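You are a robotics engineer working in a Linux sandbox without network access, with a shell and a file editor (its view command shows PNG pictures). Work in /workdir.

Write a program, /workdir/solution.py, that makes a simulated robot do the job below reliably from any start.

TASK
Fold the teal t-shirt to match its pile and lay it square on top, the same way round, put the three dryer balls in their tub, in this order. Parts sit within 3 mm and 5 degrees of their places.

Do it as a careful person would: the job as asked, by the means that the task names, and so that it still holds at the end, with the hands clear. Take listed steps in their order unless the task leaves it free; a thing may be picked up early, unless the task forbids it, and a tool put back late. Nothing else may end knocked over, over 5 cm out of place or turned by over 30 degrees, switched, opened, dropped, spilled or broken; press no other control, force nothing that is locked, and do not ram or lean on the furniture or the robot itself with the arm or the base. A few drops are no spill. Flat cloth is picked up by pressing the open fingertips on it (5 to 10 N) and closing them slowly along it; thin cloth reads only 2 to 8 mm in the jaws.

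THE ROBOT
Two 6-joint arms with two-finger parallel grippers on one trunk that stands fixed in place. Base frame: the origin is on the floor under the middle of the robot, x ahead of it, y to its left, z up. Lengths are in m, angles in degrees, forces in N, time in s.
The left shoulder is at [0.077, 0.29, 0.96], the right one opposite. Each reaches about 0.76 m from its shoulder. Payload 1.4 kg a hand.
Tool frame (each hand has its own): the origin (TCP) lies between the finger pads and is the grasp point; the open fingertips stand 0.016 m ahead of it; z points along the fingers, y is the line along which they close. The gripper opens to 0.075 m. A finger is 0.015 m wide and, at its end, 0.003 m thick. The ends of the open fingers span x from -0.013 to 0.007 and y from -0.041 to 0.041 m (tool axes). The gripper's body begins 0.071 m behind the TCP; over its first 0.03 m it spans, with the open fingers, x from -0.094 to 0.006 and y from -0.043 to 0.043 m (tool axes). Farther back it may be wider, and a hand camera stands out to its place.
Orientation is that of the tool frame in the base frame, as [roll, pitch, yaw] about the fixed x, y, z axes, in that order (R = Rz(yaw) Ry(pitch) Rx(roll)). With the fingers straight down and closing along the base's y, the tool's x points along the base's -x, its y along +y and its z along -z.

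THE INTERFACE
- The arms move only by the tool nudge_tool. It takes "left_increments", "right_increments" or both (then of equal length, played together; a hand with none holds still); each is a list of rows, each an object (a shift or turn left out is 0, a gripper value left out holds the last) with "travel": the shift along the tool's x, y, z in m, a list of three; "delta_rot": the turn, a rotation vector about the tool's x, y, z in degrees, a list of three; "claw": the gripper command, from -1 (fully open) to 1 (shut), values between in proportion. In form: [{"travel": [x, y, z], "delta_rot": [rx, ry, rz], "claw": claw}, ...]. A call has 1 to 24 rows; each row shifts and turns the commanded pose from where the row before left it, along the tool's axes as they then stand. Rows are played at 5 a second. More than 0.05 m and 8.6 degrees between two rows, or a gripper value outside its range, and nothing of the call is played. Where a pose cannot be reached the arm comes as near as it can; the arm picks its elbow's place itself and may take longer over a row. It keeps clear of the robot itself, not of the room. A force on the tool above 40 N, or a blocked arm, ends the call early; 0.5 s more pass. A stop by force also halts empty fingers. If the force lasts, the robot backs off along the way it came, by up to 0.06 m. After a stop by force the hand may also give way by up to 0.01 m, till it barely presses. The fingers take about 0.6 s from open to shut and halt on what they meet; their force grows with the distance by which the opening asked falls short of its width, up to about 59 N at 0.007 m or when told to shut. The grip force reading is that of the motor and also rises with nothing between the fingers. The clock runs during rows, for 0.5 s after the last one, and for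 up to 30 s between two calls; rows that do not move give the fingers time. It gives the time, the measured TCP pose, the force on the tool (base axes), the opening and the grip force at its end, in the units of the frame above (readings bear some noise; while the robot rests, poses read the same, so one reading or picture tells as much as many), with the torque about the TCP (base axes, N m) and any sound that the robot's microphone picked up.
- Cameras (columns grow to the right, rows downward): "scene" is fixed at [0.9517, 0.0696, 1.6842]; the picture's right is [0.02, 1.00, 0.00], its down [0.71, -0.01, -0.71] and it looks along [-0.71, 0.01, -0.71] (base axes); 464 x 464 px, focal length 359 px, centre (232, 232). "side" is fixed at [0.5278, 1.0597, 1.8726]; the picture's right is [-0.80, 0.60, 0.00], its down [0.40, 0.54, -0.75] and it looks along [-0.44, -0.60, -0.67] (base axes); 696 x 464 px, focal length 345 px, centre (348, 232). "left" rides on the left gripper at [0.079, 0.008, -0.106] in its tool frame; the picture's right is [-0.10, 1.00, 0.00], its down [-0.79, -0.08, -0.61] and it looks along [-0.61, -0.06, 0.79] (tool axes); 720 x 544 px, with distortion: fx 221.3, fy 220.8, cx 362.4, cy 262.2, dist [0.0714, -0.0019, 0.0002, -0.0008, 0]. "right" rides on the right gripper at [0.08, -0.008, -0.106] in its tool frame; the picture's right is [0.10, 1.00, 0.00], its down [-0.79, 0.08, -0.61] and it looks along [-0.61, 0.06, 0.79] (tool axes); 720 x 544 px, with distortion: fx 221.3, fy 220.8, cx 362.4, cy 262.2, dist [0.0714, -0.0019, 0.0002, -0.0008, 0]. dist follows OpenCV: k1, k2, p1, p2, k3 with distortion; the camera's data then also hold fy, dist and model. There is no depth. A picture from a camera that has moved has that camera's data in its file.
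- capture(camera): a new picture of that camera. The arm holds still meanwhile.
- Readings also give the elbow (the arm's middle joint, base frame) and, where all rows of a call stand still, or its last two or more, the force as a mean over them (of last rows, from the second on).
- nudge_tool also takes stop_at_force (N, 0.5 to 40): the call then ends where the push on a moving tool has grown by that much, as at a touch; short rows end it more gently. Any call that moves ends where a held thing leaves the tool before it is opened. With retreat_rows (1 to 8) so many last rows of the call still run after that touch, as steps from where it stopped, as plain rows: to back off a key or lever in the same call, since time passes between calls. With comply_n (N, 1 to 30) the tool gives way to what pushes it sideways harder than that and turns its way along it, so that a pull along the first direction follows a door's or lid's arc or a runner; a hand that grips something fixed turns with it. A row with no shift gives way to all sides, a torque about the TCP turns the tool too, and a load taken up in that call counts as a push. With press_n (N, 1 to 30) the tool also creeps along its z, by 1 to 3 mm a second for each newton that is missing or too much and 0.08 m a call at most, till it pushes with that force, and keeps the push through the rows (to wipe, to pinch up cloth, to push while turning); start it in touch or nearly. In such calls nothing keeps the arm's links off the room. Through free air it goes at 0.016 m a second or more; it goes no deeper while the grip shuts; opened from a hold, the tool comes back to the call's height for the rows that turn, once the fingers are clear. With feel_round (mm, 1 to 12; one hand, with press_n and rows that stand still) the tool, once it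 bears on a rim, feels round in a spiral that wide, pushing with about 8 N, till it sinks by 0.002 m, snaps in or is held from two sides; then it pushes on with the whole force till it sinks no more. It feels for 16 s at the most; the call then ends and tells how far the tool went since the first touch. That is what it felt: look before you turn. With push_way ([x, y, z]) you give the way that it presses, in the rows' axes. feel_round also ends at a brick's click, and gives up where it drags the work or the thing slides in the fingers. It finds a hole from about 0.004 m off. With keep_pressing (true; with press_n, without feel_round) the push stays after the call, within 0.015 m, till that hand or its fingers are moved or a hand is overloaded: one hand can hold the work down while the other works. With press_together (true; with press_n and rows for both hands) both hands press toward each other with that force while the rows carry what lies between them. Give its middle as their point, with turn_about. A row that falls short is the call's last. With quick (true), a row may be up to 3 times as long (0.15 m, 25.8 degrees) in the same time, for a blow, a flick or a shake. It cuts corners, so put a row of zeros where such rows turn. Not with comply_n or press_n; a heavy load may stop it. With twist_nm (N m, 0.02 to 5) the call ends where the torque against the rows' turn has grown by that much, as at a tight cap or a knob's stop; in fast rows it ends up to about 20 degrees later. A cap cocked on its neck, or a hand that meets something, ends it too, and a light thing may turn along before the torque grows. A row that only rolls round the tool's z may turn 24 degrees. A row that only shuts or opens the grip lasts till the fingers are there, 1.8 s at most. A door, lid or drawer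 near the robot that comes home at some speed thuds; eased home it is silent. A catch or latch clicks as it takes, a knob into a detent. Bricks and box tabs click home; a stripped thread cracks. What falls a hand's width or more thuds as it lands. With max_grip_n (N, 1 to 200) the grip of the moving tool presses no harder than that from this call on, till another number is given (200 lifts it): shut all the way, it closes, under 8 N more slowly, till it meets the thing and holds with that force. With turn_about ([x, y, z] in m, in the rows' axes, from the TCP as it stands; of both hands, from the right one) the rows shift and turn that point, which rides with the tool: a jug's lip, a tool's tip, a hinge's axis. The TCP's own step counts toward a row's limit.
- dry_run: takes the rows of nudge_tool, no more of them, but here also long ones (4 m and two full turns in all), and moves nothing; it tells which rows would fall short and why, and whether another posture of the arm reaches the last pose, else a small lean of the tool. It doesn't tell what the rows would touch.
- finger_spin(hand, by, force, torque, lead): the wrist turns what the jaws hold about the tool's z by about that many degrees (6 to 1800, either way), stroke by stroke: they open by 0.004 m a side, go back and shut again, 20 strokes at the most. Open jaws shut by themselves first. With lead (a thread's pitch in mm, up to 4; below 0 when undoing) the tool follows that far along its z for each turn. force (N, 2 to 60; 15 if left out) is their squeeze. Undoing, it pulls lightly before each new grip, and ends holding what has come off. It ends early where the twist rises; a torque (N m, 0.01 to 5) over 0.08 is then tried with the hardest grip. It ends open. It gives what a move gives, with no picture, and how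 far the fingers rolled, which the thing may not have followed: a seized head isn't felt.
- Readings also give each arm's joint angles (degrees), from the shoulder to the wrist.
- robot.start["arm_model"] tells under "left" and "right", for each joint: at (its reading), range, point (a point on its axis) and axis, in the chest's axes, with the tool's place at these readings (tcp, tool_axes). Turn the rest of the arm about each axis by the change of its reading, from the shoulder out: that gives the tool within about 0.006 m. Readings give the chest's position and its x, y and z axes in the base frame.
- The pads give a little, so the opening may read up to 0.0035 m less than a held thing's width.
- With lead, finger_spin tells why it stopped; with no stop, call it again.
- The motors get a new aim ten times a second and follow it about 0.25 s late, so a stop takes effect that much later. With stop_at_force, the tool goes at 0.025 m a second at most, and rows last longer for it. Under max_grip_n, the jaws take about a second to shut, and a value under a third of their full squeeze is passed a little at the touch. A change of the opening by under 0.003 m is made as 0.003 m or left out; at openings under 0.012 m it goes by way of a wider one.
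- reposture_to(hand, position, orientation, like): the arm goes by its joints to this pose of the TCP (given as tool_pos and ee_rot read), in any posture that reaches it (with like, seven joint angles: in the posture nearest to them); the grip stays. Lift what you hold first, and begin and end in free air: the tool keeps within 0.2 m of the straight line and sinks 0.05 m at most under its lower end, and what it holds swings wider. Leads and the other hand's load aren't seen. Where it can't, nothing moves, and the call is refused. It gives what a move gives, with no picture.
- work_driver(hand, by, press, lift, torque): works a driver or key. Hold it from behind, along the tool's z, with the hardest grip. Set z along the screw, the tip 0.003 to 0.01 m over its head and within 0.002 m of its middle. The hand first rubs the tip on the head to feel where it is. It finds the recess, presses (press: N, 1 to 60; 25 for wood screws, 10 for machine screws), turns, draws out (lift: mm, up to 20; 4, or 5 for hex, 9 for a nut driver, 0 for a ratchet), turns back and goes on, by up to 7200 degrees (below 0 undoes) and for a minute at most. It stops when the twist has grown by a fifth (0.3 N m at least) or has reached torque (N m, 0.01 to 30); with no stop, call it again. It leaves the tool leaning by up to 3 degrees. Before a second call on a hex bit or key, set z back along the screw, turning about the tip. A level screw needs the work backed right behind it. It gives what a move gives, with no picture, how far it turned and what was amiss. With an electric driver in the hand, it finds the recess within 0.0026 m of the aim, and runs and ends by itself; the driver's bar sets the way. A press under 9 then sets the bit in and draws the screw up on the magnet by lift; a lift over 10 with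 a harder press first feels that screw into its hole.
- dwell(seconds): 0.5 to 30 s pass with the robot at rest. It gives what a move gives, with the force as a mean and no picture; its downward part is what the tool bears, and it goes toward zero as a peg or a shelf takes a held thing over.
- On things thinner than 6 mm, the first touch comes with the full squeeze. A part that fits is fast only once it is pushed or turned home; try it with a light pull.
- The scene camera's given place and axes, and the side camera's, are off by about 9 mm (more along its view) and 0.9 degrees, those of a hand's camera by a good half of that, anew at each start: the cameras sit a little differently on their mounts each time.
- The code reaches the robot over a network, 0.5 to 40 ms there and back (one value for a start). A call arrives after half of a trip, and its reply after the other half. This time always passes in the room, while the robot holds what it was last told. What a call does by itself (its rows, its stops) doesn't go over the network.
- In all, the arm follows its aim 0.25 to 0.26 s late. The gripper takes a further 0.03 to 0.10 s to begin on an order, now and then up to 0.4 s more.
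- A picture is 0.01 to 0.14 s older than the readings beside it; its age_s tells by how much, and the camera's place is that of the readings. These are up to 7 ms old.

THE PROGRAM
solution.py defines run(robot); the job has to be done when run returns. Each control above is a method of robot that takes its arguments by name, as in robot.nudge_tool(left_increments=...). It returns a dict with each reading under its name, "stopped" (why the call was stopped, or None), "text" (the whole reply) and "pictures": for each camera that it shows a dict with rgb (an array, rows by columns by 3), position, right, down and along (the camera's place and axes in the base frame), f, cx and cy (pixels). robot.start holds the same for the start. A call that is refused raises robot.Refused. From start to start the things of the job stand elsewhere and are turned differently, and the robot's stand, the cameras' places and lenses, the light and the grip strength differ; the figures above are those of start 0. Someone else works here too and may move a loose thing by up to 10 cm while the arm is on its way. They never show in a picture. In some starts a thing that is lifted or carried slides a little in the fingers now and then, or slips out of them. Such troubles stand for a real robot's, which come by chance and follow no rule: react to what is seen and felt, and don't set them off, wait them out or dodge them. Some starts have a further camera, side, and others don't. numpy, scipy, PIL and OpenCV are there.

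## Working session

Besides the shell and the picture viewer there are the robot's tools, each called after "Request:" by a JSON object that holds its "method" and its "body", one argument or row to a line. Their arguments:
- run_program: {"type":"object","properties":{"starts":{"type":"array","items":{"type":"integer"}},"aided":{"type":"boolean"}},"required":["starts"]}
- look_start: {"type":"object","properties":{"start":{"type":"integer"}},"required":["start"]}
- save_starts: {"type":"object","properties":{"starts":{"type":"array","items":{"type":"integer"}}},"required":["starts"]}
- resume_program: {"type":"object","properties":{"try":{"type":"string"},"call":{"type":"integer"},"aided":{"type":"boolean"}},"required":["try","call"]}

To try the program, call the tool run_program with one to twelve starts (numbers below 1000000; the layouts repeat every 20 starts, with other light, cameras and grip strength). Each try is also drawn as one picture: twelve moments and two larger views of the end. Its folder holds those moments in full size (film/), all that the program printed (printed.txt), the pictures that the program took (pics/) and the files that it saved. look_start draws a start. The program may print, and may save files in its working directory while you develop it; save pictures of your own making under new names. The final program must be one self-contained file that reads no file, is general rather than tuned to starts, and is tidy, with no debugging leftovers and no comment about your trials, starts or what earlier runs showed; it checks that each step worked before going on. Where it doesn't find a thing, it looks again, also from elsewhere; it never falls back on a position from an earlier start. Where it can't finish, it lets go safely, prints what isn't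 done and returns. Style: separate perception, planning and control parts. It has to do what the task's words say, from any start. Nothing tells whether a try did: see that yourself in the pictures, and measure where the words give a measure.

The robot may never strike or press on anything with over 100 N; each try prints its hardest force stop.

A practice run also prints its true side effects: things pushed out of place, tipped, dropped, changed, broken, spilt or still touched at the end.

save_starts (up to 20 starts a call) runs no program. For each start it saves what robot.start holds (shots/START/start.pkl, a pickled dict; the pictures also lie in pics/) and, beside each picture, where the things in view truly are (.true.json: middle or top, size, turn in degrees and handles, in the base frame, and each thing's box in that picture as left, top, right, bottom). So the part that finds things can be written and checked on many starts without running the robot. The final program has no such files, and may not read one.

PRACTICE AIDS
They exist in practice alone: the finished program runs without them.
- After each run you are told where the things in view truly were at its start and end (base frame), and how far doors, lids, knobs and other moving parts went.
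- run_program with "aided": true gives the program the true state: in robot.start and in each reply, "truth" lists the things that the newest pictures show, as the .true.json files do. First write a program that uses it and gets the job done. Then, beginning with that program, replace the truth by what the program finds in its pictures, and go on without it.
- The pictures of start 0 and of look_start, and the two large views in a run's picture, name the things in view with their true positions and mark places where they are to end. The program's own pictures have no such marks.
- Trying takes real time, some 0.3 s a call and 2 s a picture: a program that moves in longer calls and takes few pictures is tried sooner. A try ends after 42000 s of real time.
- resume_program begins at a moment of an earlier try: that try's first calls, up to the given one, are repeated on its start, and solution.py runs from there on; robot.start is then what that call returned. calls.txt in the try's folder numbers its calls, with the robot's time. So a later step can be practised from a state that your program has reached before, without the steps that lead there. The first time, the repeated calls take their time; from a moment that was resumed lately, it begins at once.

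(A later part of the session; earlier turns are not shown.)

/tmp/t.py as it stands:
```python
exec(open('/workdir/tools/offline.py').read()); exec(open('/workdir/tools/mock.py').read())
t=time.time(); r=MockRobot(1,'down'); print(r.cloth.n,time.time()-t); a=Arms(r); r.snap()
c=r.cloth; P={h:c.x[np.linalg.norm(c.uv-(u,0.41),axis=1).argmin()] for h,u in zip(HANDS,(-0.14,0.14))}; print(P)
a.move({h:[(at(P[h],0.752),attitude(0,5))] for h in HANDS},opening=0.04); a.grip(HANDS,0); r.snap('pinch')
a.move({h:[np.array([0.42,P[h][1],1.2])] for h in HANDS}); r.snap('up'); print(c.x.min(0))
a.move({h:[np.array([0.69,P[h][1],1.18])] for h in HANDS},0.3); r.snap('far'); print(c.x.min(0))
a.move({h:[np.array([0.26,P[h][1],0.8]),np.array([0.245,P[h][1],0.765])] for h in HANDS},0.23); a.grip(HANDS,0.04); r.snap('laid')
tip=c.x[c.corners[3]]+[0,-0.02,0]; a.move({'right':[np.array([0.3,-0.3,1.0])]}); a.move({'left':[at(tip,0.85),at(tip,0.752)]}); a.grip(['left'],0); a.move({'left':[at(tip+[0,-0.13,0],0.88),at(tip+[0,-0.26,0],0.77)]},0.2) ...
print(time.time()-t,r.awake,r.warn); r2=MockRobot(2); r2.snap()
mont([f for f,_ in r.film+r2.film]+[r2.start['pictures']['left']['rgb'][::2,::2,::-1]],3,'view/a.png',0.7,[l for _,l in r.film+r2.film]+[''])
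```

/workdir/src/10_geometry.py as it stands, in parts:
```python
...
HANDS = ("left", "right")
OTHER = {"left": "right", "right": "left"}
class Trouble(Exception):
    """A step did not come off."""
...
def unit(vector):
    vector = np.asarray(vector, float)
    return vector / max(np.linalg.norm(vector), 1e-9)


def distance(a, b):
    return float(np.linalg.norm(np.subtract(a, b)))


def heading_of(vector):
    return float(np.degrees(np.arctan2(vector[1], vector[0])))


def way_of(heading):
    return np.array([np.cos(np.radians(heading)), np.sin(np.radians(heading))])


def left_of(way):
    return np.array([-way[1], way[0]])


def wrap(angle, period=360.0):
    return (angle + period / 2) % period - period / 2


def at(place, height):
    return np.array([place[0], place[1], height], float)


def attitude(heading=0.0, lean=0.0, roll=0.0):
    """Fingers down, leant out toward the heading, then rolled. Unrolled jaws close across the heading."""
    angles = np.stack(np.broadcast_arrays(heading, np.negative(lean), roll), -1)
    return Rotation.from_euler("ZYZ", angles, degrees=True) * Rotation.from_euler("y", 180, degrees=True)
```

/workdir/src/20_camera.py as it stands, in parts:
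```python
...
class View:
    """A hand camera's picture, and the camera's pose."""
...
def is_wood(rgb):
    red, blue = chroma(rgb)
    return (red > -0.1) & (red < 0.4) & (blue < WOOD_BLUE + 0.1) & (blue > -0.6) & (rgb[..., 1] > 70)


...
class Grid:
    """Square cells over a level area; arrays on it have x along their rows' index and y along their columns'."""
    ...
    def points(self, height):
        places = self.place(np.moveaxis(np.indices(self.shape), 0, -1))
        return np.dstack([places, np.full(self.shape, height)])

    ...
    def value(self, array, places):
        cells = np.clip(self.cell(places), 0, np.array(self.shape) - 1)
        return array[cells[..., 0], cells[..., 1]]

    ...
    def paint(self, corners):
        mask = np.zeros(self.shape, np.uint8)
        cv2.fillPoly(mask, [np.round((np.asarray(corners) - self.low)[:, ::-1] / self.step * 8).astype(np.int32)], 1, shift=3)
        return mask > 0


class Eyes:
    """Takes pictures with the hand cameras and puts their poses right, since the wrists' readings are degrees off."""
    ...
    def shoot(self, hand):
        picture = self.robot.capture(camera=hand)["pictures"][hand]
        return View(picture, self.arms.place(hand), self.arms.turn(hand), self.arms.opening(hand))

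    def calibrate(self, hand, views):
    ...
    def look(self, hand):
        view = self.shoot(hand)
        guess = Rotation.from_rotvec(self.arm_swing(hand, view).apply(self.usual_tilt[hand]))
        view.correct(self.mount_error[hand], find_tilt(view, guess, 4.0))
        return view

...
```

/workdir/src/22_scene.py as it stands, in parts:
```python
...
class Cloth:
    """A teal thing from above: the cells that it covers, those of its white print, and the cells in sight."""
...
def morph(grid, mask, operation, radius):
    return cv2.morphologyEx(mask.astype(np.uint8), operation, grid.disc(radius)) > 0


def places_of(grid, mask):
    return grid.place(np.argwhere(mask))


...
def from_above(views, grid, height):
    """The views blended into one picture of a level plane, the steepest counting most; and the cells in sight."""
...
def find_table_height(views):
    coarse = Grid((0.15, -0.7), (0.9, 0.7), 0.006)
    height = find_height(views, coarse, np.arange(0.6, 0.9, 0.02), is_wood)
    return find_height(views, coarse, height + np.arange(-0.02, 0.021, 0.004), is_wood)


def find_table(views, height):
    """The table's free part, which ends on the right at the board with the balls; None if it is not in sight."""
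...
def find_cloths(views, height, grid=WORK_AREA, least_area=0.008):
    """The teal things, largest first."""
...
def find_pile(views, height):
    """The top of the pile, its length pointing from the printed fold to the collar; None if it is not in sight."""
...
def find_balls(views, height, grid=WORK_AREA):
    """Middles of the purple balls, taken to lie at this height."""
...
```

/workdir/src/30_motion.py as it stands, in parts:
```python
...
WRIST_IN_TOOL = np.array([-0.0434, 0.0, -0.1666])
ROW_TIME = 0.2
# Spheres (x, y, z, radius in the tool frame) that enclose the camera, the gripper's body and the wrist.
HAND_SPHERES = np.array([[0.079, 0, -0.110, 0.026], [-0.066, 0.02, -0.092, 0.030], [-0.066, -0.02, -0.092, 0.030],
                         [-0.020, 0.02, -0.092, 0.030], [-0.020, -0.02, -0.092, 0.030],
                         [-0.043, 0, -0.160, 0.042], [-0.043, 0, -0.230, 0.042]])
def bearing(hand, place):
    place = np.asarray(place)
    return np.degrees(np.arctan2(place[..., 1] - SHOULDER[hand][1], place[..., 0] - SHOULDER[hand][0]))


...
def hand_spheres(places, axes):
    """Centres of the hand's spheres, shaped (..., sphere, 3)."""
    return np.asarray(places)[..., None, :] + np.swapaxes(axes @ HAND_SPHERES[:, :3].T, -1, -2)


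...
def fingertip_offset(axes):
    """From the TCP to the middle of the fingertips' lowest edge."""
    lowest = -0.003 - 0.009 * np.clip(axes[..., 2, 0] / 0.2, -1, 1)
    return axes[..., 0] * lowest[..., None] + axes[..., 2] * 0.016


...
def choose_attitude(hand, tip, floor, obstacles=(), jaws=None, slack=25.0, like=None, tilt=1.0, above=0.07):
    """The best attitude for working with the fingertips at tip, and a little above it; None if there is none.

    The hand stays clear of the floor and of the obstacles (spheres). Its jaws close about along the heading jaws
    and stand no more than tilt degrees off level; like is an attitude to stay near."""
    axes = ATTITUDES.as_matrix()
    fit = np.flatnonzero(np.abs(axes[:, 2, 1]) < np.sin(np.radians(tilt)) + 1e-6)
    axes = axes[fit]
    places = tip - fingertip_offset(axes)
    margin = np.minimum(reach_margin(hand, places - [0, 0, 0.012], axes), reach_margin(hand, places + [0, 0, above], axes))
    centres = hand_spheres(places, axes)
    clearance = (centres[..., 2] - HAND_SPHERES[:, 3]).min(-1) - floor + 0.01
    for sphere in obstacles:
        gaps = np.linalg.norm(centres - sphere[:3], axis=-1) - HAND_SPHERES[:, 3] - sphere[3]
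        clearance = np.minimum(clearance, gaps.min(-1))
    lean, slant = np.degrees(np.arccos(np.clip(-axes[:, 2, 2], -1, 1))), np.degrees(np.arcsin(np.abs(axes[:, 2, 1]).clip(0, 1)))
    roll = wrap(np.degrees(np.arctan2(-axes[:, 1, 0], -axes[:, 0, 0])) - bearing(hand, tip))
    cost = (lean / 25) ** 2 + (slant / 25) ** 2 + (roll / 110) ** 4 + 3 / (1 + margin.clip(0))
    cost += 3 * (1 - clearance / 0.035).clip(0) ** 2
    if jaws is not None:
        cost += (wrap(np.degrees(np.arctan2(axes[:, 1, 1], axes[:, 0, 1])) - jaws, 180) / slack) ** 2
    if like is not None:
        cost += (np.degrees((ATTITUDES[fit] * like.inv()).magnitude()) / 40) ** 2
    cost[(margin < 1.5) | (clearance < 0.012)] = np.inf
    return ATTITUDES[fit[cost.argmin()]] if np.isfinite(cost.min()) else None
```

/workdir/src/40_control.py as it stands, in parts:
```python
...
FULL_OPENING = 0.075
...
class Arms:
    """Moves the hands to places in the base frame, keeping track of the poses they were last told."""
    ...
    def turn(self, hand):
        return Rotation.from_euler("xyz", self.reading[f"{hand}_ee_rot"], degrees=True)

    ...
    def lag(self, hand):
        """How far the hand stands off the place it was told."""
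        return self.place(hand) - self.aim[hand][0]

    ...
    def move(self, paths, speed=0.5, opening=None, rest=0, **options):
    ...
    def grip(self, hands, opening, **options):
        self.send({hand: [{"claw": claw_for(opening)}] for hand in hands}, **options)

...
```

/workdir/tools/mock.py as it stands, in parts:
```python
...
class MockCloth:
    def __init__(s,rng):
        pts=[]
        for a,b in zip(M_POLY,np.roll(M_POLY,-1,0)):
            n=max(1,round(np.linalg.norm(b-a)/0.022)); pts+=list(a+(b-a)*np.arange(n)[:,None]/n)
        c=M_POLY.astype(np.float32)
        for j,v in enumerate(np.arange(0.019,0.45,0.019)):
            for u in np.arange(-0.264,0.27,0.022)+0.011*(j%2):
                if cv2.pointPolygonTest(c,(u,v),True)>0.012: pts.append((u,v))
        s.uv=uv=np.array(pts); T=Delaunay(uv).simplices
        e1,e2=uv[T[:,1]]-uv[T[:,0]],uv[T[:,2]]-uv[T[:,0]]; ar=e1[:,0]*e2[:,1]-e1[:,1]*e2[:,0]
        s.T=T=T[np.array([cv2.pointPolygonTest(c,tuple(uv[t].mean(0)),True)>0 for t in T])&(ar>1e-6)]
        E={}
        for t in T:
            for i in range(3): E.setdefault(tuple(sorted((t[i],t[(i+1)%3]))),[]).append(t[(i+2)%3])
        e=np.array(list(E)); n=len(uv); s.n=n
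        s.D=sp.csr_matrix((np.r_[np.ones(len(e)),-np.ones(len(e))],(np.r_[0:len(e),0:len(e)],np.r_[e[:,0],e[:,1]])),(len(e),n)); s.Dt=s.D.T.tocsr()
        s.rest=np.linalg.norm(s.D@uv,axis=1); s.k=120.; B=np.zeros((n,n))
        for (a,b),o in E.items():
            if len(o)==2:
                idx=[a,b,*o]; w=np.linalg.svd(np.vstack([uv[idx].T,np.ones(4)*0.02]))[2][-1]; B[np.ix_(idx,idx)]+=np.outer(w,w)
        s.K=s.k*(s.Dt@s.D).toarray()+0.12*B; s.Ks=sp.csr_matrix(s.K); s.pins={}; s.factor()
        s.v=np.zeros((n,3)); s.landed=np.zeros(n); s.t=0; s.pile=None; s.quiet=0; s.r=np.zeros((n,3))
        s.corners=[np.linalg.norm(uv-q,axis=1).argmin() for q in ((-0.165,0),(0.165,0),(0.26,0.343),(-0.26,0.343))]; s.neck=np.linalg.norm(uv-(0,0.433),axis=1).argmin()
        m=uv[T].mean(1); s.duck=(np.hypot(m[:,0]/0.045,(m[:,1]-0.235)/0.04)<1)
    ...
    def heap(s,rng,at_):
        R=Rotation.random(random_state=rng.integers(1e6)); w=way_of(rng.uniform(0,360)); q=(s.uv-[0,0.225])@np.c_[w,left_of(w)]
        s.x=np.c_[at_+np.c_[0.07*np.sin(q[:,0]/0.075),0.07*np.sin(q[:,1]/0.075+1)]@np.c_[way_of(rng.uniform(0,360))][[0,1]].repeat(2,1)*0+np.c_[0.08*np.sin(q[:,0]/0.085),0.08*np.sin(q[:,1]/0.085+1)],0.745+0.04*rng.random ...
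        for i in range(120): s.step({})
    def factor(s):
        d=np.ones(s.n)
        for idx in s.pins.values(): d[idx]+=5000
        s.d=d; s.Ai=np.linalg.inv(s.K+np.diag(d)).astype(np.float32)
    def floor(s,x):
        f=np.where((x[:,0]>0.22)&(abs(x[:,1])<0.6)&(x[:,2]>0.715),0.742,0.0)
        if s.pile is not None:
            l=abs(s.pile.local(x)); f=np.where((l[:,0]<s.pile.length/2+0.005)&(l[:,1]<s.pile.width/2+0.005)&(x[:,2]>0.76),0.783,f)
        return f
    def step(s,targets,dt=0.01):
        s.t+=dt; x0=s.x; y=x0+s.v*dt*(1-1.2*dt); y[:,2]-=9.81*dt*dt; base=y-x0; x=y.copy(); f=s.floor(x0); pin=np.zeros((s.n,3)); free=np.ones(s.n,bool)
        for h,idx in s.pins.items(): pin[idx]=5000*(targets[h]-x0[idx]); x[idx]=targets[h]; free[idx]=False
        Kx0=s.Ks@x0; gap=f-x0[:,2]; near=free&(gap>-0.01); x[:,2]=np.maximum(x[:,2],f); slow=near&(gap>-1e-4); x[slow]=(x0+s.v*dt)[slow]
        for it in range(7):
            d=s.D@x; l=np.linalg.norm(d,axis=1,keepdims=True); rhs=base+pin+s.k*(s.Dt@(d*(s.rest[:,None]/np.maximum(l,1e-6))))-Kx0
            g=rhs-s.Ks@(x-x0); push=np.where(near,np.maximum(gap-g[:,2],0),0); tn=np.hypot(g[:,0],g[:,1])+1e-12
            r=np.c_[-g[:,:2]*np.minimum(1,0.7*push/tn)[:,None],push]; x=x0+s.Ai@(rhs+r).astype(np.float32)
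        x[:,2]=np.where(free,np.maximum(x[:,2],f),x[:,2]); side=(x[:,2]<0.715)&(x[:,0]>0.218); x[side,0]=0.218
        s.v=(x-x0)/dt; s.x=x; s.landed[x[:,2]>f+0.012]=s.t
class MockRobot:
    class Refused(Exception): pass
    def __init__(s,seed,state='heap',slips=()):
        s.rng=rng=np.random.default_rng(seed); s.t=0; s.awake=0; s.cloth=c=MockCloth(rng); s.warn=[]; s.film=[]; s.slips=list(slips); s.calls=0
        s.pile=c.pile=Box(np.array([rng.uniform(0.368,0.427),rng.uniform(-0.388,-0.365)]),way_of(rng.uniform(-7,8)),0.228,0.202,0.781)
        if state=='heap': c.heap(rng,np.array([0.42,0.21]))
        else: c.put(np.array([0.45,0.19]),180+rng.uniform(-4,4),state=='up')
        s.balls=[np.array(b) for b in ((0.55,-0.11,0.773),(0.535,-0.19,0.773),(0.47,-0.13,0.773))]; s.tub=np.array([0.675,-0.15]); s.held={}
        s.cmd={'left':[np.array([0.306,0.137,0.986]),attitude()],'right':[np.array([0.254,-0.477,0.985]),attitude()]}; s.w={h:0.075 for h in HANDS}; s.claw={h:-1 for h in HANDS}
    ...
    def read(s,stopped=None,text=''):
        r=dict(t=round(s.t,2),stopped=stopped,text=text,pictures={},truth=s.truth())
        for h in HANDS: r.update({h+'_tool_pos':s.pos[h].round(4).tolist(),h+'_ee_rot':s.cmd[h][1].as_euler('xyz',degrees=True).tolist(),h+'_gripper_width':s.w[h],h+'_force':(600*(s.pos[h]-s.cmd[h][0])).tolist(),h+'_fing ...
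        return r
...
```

View /workdir/view/a.png

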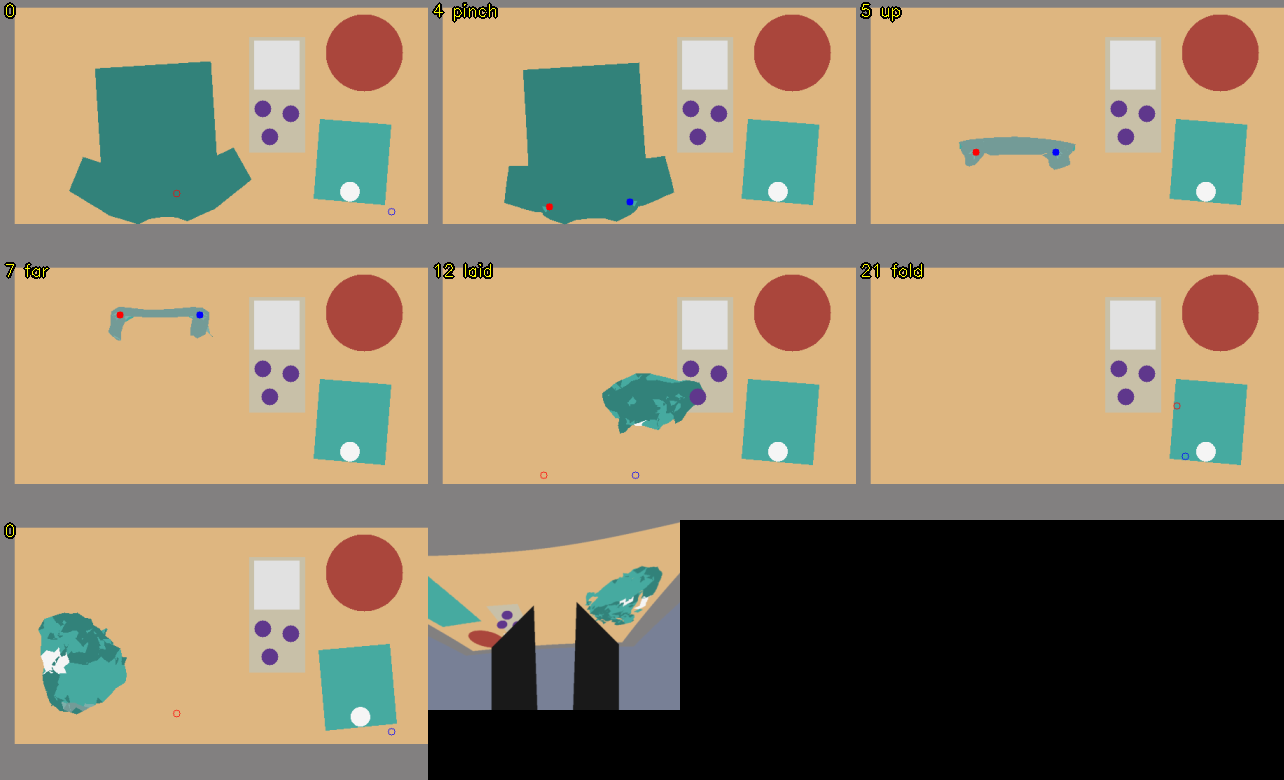

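```bash
cd /workdir; python - <<'E'
s=open('tools/mock.py').read()
a=s.index("    def factor(s):"); b=s.index("    def floor(s,x):")
s=s[:a]+"    def factor(s): pass\n"+s[b:]
a=s.index("    def step(s,targets"); b=s.index("class MockRobot:")
s=s[:a]+'''    def step(s,targets,dt=0.01):
        s.t+=dt; n=10; h=dt/n; x=s.x; v=s.v; f=s.floor(x); pv={k:(targets[k]-x[i])/dt for k,i in s.pins.items()}
        for it in range(n):
            d=s.D@x; l=np.sqrt((d*d).sum(1))+1e-9; dv=s.D@v; rate=(dv*d).sum(1)/l
            a=-(s.Dt@(d*((3e5*np.clip(l-s.rest,-0.0006,0.01)+60*rate)/l)[:,None]))-s.B@(x+0.004*v)-1.2*v; a[:,2]-=9.81; v+=a*h
            push=np.maximum(np.minimum(f-x[:,2],0)/h-v[:,2],0); v[:,2]+=push; v[:,:2]*=np.maximum(0,1-0.7*push/(np.hypot(v[:,0],v[:,1])+1e-12))[:,None]
            for k,i in s.pins.items(): v[i]=pv[k]
            x+=v*h
        x[:,2]=np.maximum(x[:,2],f); side=(x[:,2]<0.715)&(x[:,0]>0.218); x[side,0]=0.218; v[side,0]=0; s.landed[x[:,2]>f+0.012]=s.t
'''+s[b:]
s=s.replace("s.K=s.k*(s.Dt@s.D).toarray()+0.12*B; s.Ks=sp.csr_matrix(s.K); s.pins={}; s.factor()","s.B=sp.csr_matrix(700*B); s.pins={}")
a=s.index("        s.x=np.c_[at_+np.c_[0.07"); b=s.index("    def factor(s)")
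s=s[:a]+'''        s.x=np.c_[at_[0]+0.03*np.sin(q[:,0]*25),at_[1]+q[:,0],1.1+q[:,1]]; i=rng.integers(s.n); s.pins={'h':np.array([i])}; p=s.x[i].copy(); top=np.r_[at_,1.35]
        for k in range(400): s.step({'h':p+(top-p)*min(1,k/80)-[0,0,0.55*max(0,k-200)/200]})
        s.pins={}
        for k in range(60): s.step({})
        s.x[:,:2]+=at_-s.x[:,:2].mean(0)
'''+s[b:]
open('tools/mock.py','w').write(s)
E
python /tmp/t.py
```

```text
415 0.2904205322265625
{'left': array([0.268, 0.311, 0.742]), 'right': array([0.285, 0.047, 0.742])}
[0.383 0.061 0.778]
[0.636 0.056 0.766]
2.8167307376861572 15.979999999999704 []
```

View /workdir/view/a.png

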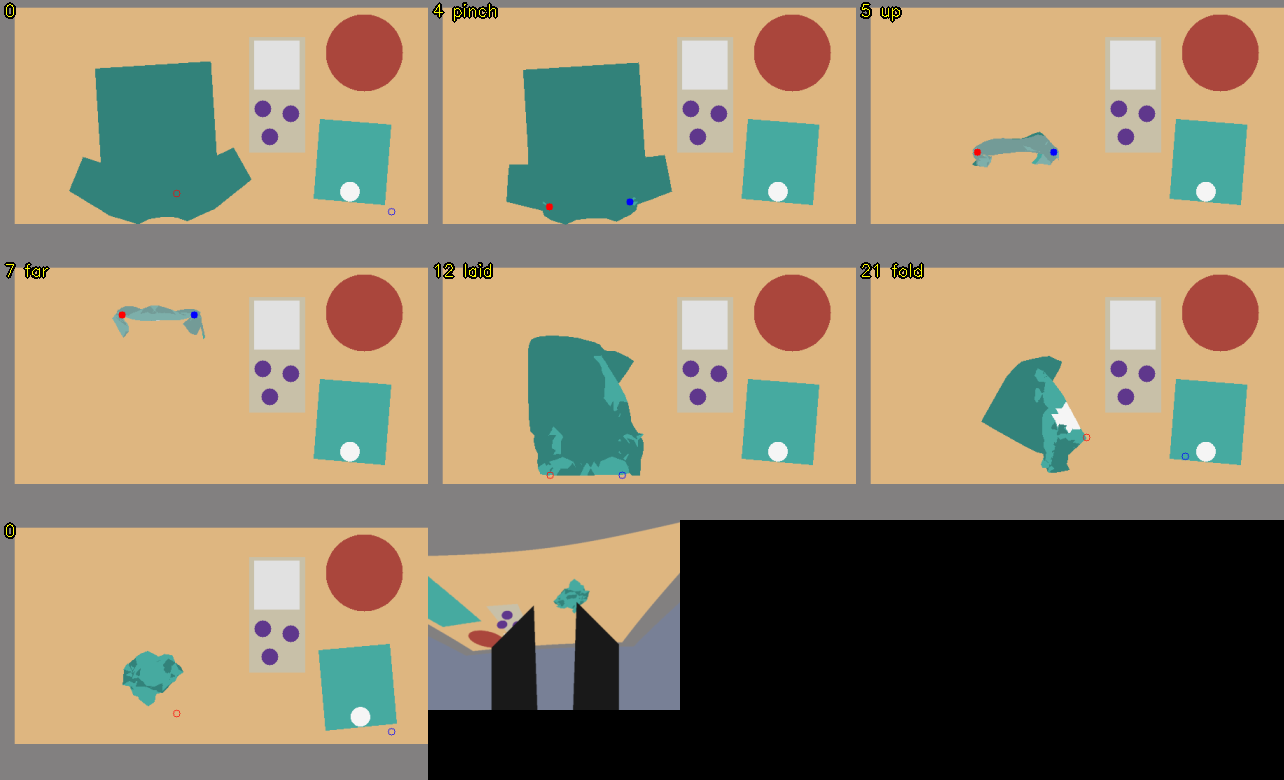

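```bash
cd /workdir; cat > src/24_shirt.py <<'E'


# ======================================================================================
# Perception: how the shirt lies
# ======================================================================================

# Half of a t-shirt's pattern: across from its middle line, and up from its hem.
HEM, ARMPIT, CUFF, SLEEVE_TIP = (0.165, 0.0), (0.165, 0.27), (0.215, 0.25), (0.26, 0.343)
SHOULDER_SEAM, NECK = (0.15, 0.42), (0.07, 0.45)
HALF_PATTERN = np.array([HEM, ARMPIT, CUFF, SLEEVE_TIP, SHOULDER_SEAM, NECK, (0.035, 0.435)])
PATTERN = np.vstack([HALF_PATTERN, HALF_PATTERN[::-1] * (-1, 1)])
PATTERN_GRID = Grid((-0.4, -0.15), (0.4, 0.6), 0.003)


def signed_depth(grid, mask):
    """How far inside the mask each cell is; below 0 outside."""
    return (ndimage.distance_transform_edt(mask) - ndimage.distance_transform_edt(~mask)) * grid.step


PATTERN_DEPTH = signed_depth(PATTERN_GRID, PATTERN_GRID.paint(PATTERN))


def pattern_depth(points):
    return PATTERN_GRID.value(PATTERN_DEPTH, points)


@dataclass
class Lay:
    """How the shirt was put down: midway between the hands, how far apart they were, and where it trails from them."""
    middle: np.ndarray
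    span: float
    trail: np.ndarray

    @property
    def axes(self):
        return np.column_stack([left_of(self.trail), self.trail])


@dataclass
class Spread:
    """The pattern laid over the cloth. If doubled, what was beyond the line between the hands has flopped over it."""
    lay: Lay
    origin: np.ndarray
    heading: float
    shrink: float
    doubled: bool
    overlap: float = 0.0

    @property
    def axes(self):
        return np.column_stack([way_of(self.heading), left_of(way_of(self.heading))])

    def place(self, points):
        local = (np.asarray(points) - self.origin) @ self.axes
        local[..., 1] = (np.abs(local[..., 1]) if self.doubled else local[..., 1]) * self.shrink
        return self.lay.middle + local @ self.lay.axes.T

    def depth(self, local):
        """How far inside the laid pattern places are that are given in the axes of the lay."""
        ahead = pattern_depth(self.origin + local / (1, self.shrink) @ self.axes.T)
        if not self.doubled:
            return ahead
        behind = pattern_depth(self.origin + local / (1, -self.shrink) @ self.axes.T)
        return np.minimum(np.maximum(ahead, behind), local[..., 1] + 0.008)

    def lies_free(self, point):
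        """Whether no other part of the shirt lies on or under this point of the pattern."""
        local = (np.asarray(point) - self.origin) @ self.axes
        held = distance(np.abs(local), (self.lay.span / 2, 0)) < 0.05
        return not self.doubled or held or abs(local[1]) < 0.03 or pattern_depth(self.origin + self.axes @ (local * (1, -1))) < 0.005


def spread_guesses(lay):
    """The ways in which the pattern can be held by two points near its outline that are as far apart as the hands."""
    rim = Cloth(PATTERN_GRID, PATTERN_DEPTH > 0.018, None, None).rim[::4]
    for first in rim:
        apart = np.linalg.norm(rim - first, axis=1) - lay.span
        for second in rim[(apart > -0.025) & (apart < 0.04) & (rim[:, 0] + first[0] >= -0.01)]:
            for doubled in (True, False):
                yield Spread(lay, (first + second) / 2, heading_of(second - first), 0.95, doubled)


def find_spread(cloth, lay, guesses=None):
    """The way of laying the pattern over the cloth that fits its outline best."""
    def rate(spread, local, covered):
        inside = np.clip(0.5 + spread.depth(local) / 0.015, 0, 1)
        weights = np.where(np.abs(local[:, 0]) > lay.span / 2 + 0.04, 0.5, 1.0)
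        spread.overlap = (weights @ (inside * covered)) / (weights @ (inside + covered - inside * covered))
        return spread.overlap

    def probes(step):
        local = Grid((-0.36, -0.14), (0.36, 0.52), step).points(0)[..., :2].reshape(-1, 2)
        places = lay.middle + local @ lay.axes.T
        seen = cloth.grid.value(cloth.seen, places)
        return local[seen], cloth.grid.value(cloth.mask, places[seen]).astype(float)

    coarse, fine = probes(0.02), probes(0.008)
    results = []
    for best in sorted(guesses or spread_guesses(lay), key=lambda guess: -rate(guess, *coarse))[:8]:
        rate(best, *fine)
        for size in (2, 2, 1, 1, 1, 0.5, 0.5):
            for step in np.vstack([np.eye(4), -np.eye(4)]) * size * (0.005, 0.005, 1.5, 0.015):
                trial = Spread(lay, best.origin + step[:2], best.heading + step[2],
                               float(np.clip(best.shrink + step[3], 0.85, 1.02)), best.doubled)
                best = max(best, trial, key=lambda spread: spread.overlap or rate(spread, *fine))
        results.append(best)
    return max(results, key=lambda spread: spread.overlap)


def find_shift(before, after, around, reach=0.024):
    """How far the cloth round a place seems shifted from one sighting to the next, and the share that fits neither way."""
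    grid = after.grid
    places = grid.points(0)[..., :2][after.seen]
    close = np.linalg.norm(places - around, axis=1) < 0.065
    places, covered = places[close][::2], after.mask[after.seen][close][::2]
    if len(places) < 200:
        return np.zeros(2), 0.0
    shifts = Grid((-reach, -reach), (reach, reach)).points(0)[..., :2].reshape(-1, 2)
    misfits = np.array([(before.grid.value(before.mask, places - shift) != covered).mean() for shift in shifts])
    best = (misfits + 40 * (shifts ** 2).sum(1)).argmin()
    return shifts[best], float(misfits[best])
E
cat > src/32_plans.py <<'E'


# ======================================================================================
# Planning: where to take hold of the shirt, and where to carry it
# ======================================================================================

PINCH_OPENING = 0.044


@dataclass
class Grip:
    """A pinch at the cloth's outline: one finger goes on the cloth, a bite inward from the edge."""
    edge: np.ndarray
    inward: np.ndarray
    bite: float = 0.026

    @property
    def spot(self):
        return self.edge + self.bite * self.inward

    def between_fingers(self, turn):
        jaws = unit(turn.apply([0, 1, 0])[:2])
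        return self.spot - jaws * np.sign(jaws @ self.inward) * PINCH_OPENING / 2


def grip_near(cloth, place, **options):
    """A grip at the point of the outline nearest to a place."""
    rim, places = cloth.rim, cloth.places
    edge = rim[np.linalg.norm(rim - place, axis=1).argmin()]
    return Grip(edge, unit(places[np.linalg.norm(places - edge, axis=1) < 0.04].mean(0) - edge), **options)


def grip_at_tip(cloth, place, outward, radius=0.06, **options):
    """A grip at the point that sticks out farthest along outward, near a place."""
    rim = cloth.rim
    apart = np.linalg.norm(rim - place, axis=1)
    rim = rim[apart < max(radius, apart.min() + 0.02)]
    height = rim @ unit(outward)
    return grip_near(cloth, rim[height > height.max() - 0.004].mean(0), **options)


def grip_farthest(cloth, place):
    rim = cloth.rim
    tip = rim[np.linalg.norm(rim - place, axis=1).argmax()]
    return grip_at_tip(cloth, tip, tip - place, 0.03)


def pinch_attitude(hand, grip, floor, obstacles):
    return choose_attitude(hand, at(grip.spot - grip.inward * PINCH_OPENING / 2, floor), floor, obstacles,
                           jaws=heading_of(grip.inward))


def upright(hand, place, heading, lean=0.0):
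    """Fingers down at about this heading, as far as the wrist can roll at that place."""
    out = bearing(hand, place)
    return attitude(out + np.clip(wrap(heading - out), -95, 95), lean)


def pair_places(middle, span, trail_heading, height):
    """Places of both hands, span apart and square to a heading, the left hand on its left."""
    across = left_of(way_of(trail_heading)) * span / 2
    return {"left": at(middle + across, height), "right": at(middle - across, height)}


def fold_arc(start, end, base, rise=0.85):
    """Places that carry a pinched edge over to the far side of a fold without dragging what lies flat."""
    half = distance(start[:2], end[:2]) / 2
    return [at(start[:2] + share * (end[:2] - start[:2]), max(base + rise * half * height, base + 0.022))
            for share, height in ((0.2, 0.55), (0.5, 1.0), (0.8, 0.6), (1.0, 0.0))]
E
python - <<'E'
s=open('/workdir/src/30_motion.py').read()
s=s.replace('''    for sphere in obstacles:
''','''    clearance = np.minimum(clearance, (centres[..., 0] - HAND_SPHERES[:, 3]).min(-1) - CHEST_FRONT)
    for sphere in obstacles:
''').replace('ROW_TIME = 0.2\n','CHEST_FRONT = 0.125\nROW_TIME = 0.2\n')
open('/workdir/src/30_motion.py','w').write(s)
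E
cat > src/50_handling.py <<'E'


# ======================================================================================
# Control: looking about, and handling cloth
# ======================================================================================

# Poses (place, lean) from which a hand's camera shows the near and the far part of its side of the table.
LOOKOUTS = {"left": [((0.26, 0.22, 1.07), 19), ((0.42, 0.22, 1.07), 22)],
            "right": [((0.26, -0.36, 1.07), 19), ((0.42, -0.25, 1.07), 22)]}
FINGER_LENGTH = 0.016
HOVER = 0.07


class Bench:
    """The robot at its table: what it knows of the place, and the ways in which it handles cloth."""

    def __init__(self, robot):
        self.arms = Arms(robot)
        self.eyes = Eyes(robot, self.arms)
        self.start_views = {hand: View(robot.start["pictures"][hand], self.arms.place(hand), self.arms.turn(hand),
                                       self.arms.opening(hand)) for hand in HANDS}
        self.table = self.pile = self.lay = None
        self.balls, self.holding = [], set()

    # Looking

    def go_to_lookouts(self, hands, index):
        self.arms.move({hand: [(LOOKOUTS[hand][index][0], attitude(0, LOOKOUTS[hand][index][1]))] for hand in hands},
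                       0.7, opening=FULL_OPENING, rest=1)

    def survey(self):
        """Put the cameras right, and find the table, the pile and the balls."""
        views = {hand: [self.start_views[hand]] for hand in HANDS}
        for index in (1, 0):
            self.go_to_lookouts(HANDS, index)
            for hand in HANDS:
                views[hand].append(self.eyes.shoot(hand))
        for hand in HANDS:
            self.eyes.calibrate(hand, views[hand])
        both = views["left"][1:] + views["right"][1:]
        height = find_table_height(both)
        table, pile = find_table(both, height), find_pile(views["right"][1:], height + 0.03)
        if table is None or pile is None:
            raise Trouble("the table with the balls, or the pile, is not in sight")
        rgb, seen = from_above(both, WORK_AREA, height)
        bare = places_of(WORK_AREA, morph(WORK_AREA, is_wood(rgb) & seen, cv2.MORPH_ERODE, 0.07))
        spot = bare[np.linalg.norm(bare - (0.4, 0.45), axis=1).argmin()]
        heights = self.feel_heights({"left": at(spot, height), "right": at(pile.middle, pile.height)})
        self.table = find_table(both + [views[hand][0] for hand in HANDS], heights["left"])
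        self.pile = find_pile(views["right"][1:], heights["right"])
        self.balls = find_balls(views["right"][1:], self.table.height + 0.033)

    def feel_heights(self, places):
        """Lower the shut fingers onto surfaces that are about at these places; gives the surfaces' heights."""
        arms, heights = self.arms, {}
        arms.move({hand: [(place + (0, 0, 0.12), attitude(bearing(hand, place), 8)), place + (0, 0, 0.04)]
                   for hand, place in places.items()}, (0.5, 0.15), opening=0.02, rest=1)
        sag = {hand: arms.lag(hand)[2] for hand in places}
        for _ in range(12):
            arms.move({hand: [arms.aim[hand][0] - (0, 0, 0.007)] for hand in places if hand not in heights}, 0.035)
            heights.update({hand: arms.place(hand)[2] - FINGER_LENGTH for hand in places
                            if hand not in heights and arms.lag(hand)[2] - sag[hand] > 0.007})
            if len(heights) == len(places):
                break
        arms.move({hand: [arms.aim[hand][0] + (0, 0, 0.12)] for hand in places}, 0.4)
        if len(heights) < len(places):
            raise Trouble("no surface where it was seen")
        return heights

    def shirt_in(self, views):
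        cloths = [cloth for cloth in find_cloths(views, self.table.height + 0.004)
                  if distance(cloth.places.mean(0), self.pile.middle) > 0.14]
        if not cloths:
            raise Trouble("the shirt is not in sight")
        return cloths[0]

    def look_at_shirt(self):
        self.go_to_lookouts(HANDS, 0)
        views = [self.eyes.look("left")]
        self.go_to_lookouts(["left"], 1)
        return self.shirt_in(views + [self.eyes.look("left")])

    # Handling

    def obstacles(self, hand):
        spheres = [np.r_[ball, BALL_RADIUS] for ball in self.balls]
        return spheres + (list(self.arms.spheres(OTHER[hand])) if OTHER[hand] in self.holding else [])

    def heading(self, hand):
        return heading_of(self.arms.turn(hand).apply([0, 1, 0])) - 90

    def pinch(self, grips, cloth, turns=None):
        """Take the cloth at these grips, after a closer look at each; gives the grips as they then were."""
        arms, floor, turns = self.arms, self.table.height, dict(turns or {})

        def over(hand, height):
            return at(grips[hand].between_fingers(turns[hand]), floor + height) - fingertip_offset(turns[hand].as_matrix())

        for hand in grips:
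            others = [np.column_stack([hand_spheres(over(other, 0), turns[other].as_matrix()), HAND_SPHERES[:, 3]])
                      for other in turns if other != hand]
            turns[hand] = turns.get(hand) or pinch_attitude(hand, grips[hand], floor, self.obstacles(hand) + list(*others))
            if turns[hand] is None:
                raise Trouble(f"the {hand} hand cannot pinch at {grips[hand].edge.round(2)}")
        arms.move({hand: [(over(hand, 0.15), turns[hand]), over(hand, HOVER)] for hand in grips}, (0.6, 0.3),
                  opening=PINCH_OPENING, rest=1)
        grips = {hand: self.look_closer(hand, grip, cloth) for hand, grip in grips.items()}
        arms.move({hand: [over(hand, 0.018), over(hand, -0.009)] for hand in grips}, (0.14, 0.034))
        self.holding |= set(grips)
        arms.grip(grips, 0.0)
        self.check_hold()
        return grips

    def look_closer(self, hand, grip, cloth):
        grid = Grid(grip.edge - 0.12, grip.edge + 0.12)
        near = find_cloths([self.eyes.look(hand)], self.table.height + 0.004, grid, 0.0005)
        if not near:
            raise Trouble("the shirt is no longer where it was")
        shift, misfit = find_shift(cloth, near[0], grip.edge)
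        if misfit > 0.22:
            raise Trouble("the shirt is no longer where it was")
        return Grip(grip.edge + shift, grip.inward, grip.bite)

    def check_hold(self):
        empty = [hand for hand in self.holding if self.arms.opening(hand) < 0.0008]
        if empty:
            raise Trouble(f"the {empty[0]} hand holds no cloth")

    def carry(self, stations, speeds, headings, lean=0.0, **options):
        """Move the holding hands through stations, each a place for every hand, with their fingers about down."""
        self.arms.move({hand: [(station[hand], upright(hand, station[hand], headings[hand], lean)) for station in stations]
                        for hand in stations[0]}, speeds, **options)
        self.check_hold()

    def let_go(self, opening=0.03):
        arms, hands = self.arms, sorted(self.holding)
        self.holding = set()
        if hands:
            arms.grip(hands, opening)
            arms.move({hand: [arms.aim[hand][0] + (0, 0, 0.03), arms.aim[hand][0] + (0, 0, 0.12)] for hand in hands}, (0.15, 0.45))

    def trail_out(self):
        """Hang the shirt from the left hand and draw it out along the table, which leaves its lowest tip at the far end."""
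        table, arms = self.table, self.arms
        first, last = np.array([table.near + 0.11, table.right + 0.02]), np.array([table.near + 0.19, table.left - 0.06])
        path = [at((arms.place("left")[:2] + first) / 2, table.height + 0.45), at(first, table.height + 0.6),
                at(last - (0, 0.04), table.height + 0.07), at(last, table.height + 0.03)]
        self.carry([{"left": place} for place in path], (0.45, 0.45, 0.3, 0.15), {"left": self.heading("left")})

    def hang(self, depth, widest):
        """Lift the shirt clear with both hands and draw it taut; gives the hands' span and their headings."""
        arms, table = self.arms, self.table
        across = arms.place("left")[:2] - arms.place("right")[:2]
        headings = {hand: self.heading(hand) + 90 - heading_of(across) for hand in HANDS}
        span, height = float(np.linalg.norm(across)), table.height + depth + 0.04
        middle = np.array([table.near + 0.14, max(table.right + 0.23, table.right + 0.03 + widest / 2)])
        first = {hand: arms.aim[hand][0] + (0, 0, 0.06) for hand in HANDS}
        arms.move({hand: [first[hand]] for hand in HANDS}, 0.2)
        self.carry([pair_places(middle, span, 0, height)], 0.4, headings)
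        while span < widest:
            span += 0.02
            self.carry([pair_places(middle, span, 0, height)], 0.1, headings)
            stretch = distance(arms.place("left"), arms.place("right"))
            if span - stretch > 0.014:
                span = stretch
                break
        return middle[1], span, headings

    def lay_down(self, hung, start, end, depth, drop=0.012, speed=0.25):
        """Lay the hanging shirt on the table by drawing it from start to end, both measured ahead of the robot."""
        side, span, headings = hung
        floor = self.table.height + FINGER_LENGTH
        way = np.sign(end - start)
        route = [(start, depth + 0.02), (end - 0.04 * way, drop + 0.05), (end, drop)]
        self.carry([pair_places(np.array([ahead, side]), span, 0, floor + height) for ahead, height in route],
                   (0.3, speed, 0.12), headings)
        self.lay = Lay(np.array([end, side]), span, np.array([-way, 0.0]))
E
```

```text
(no output)
```

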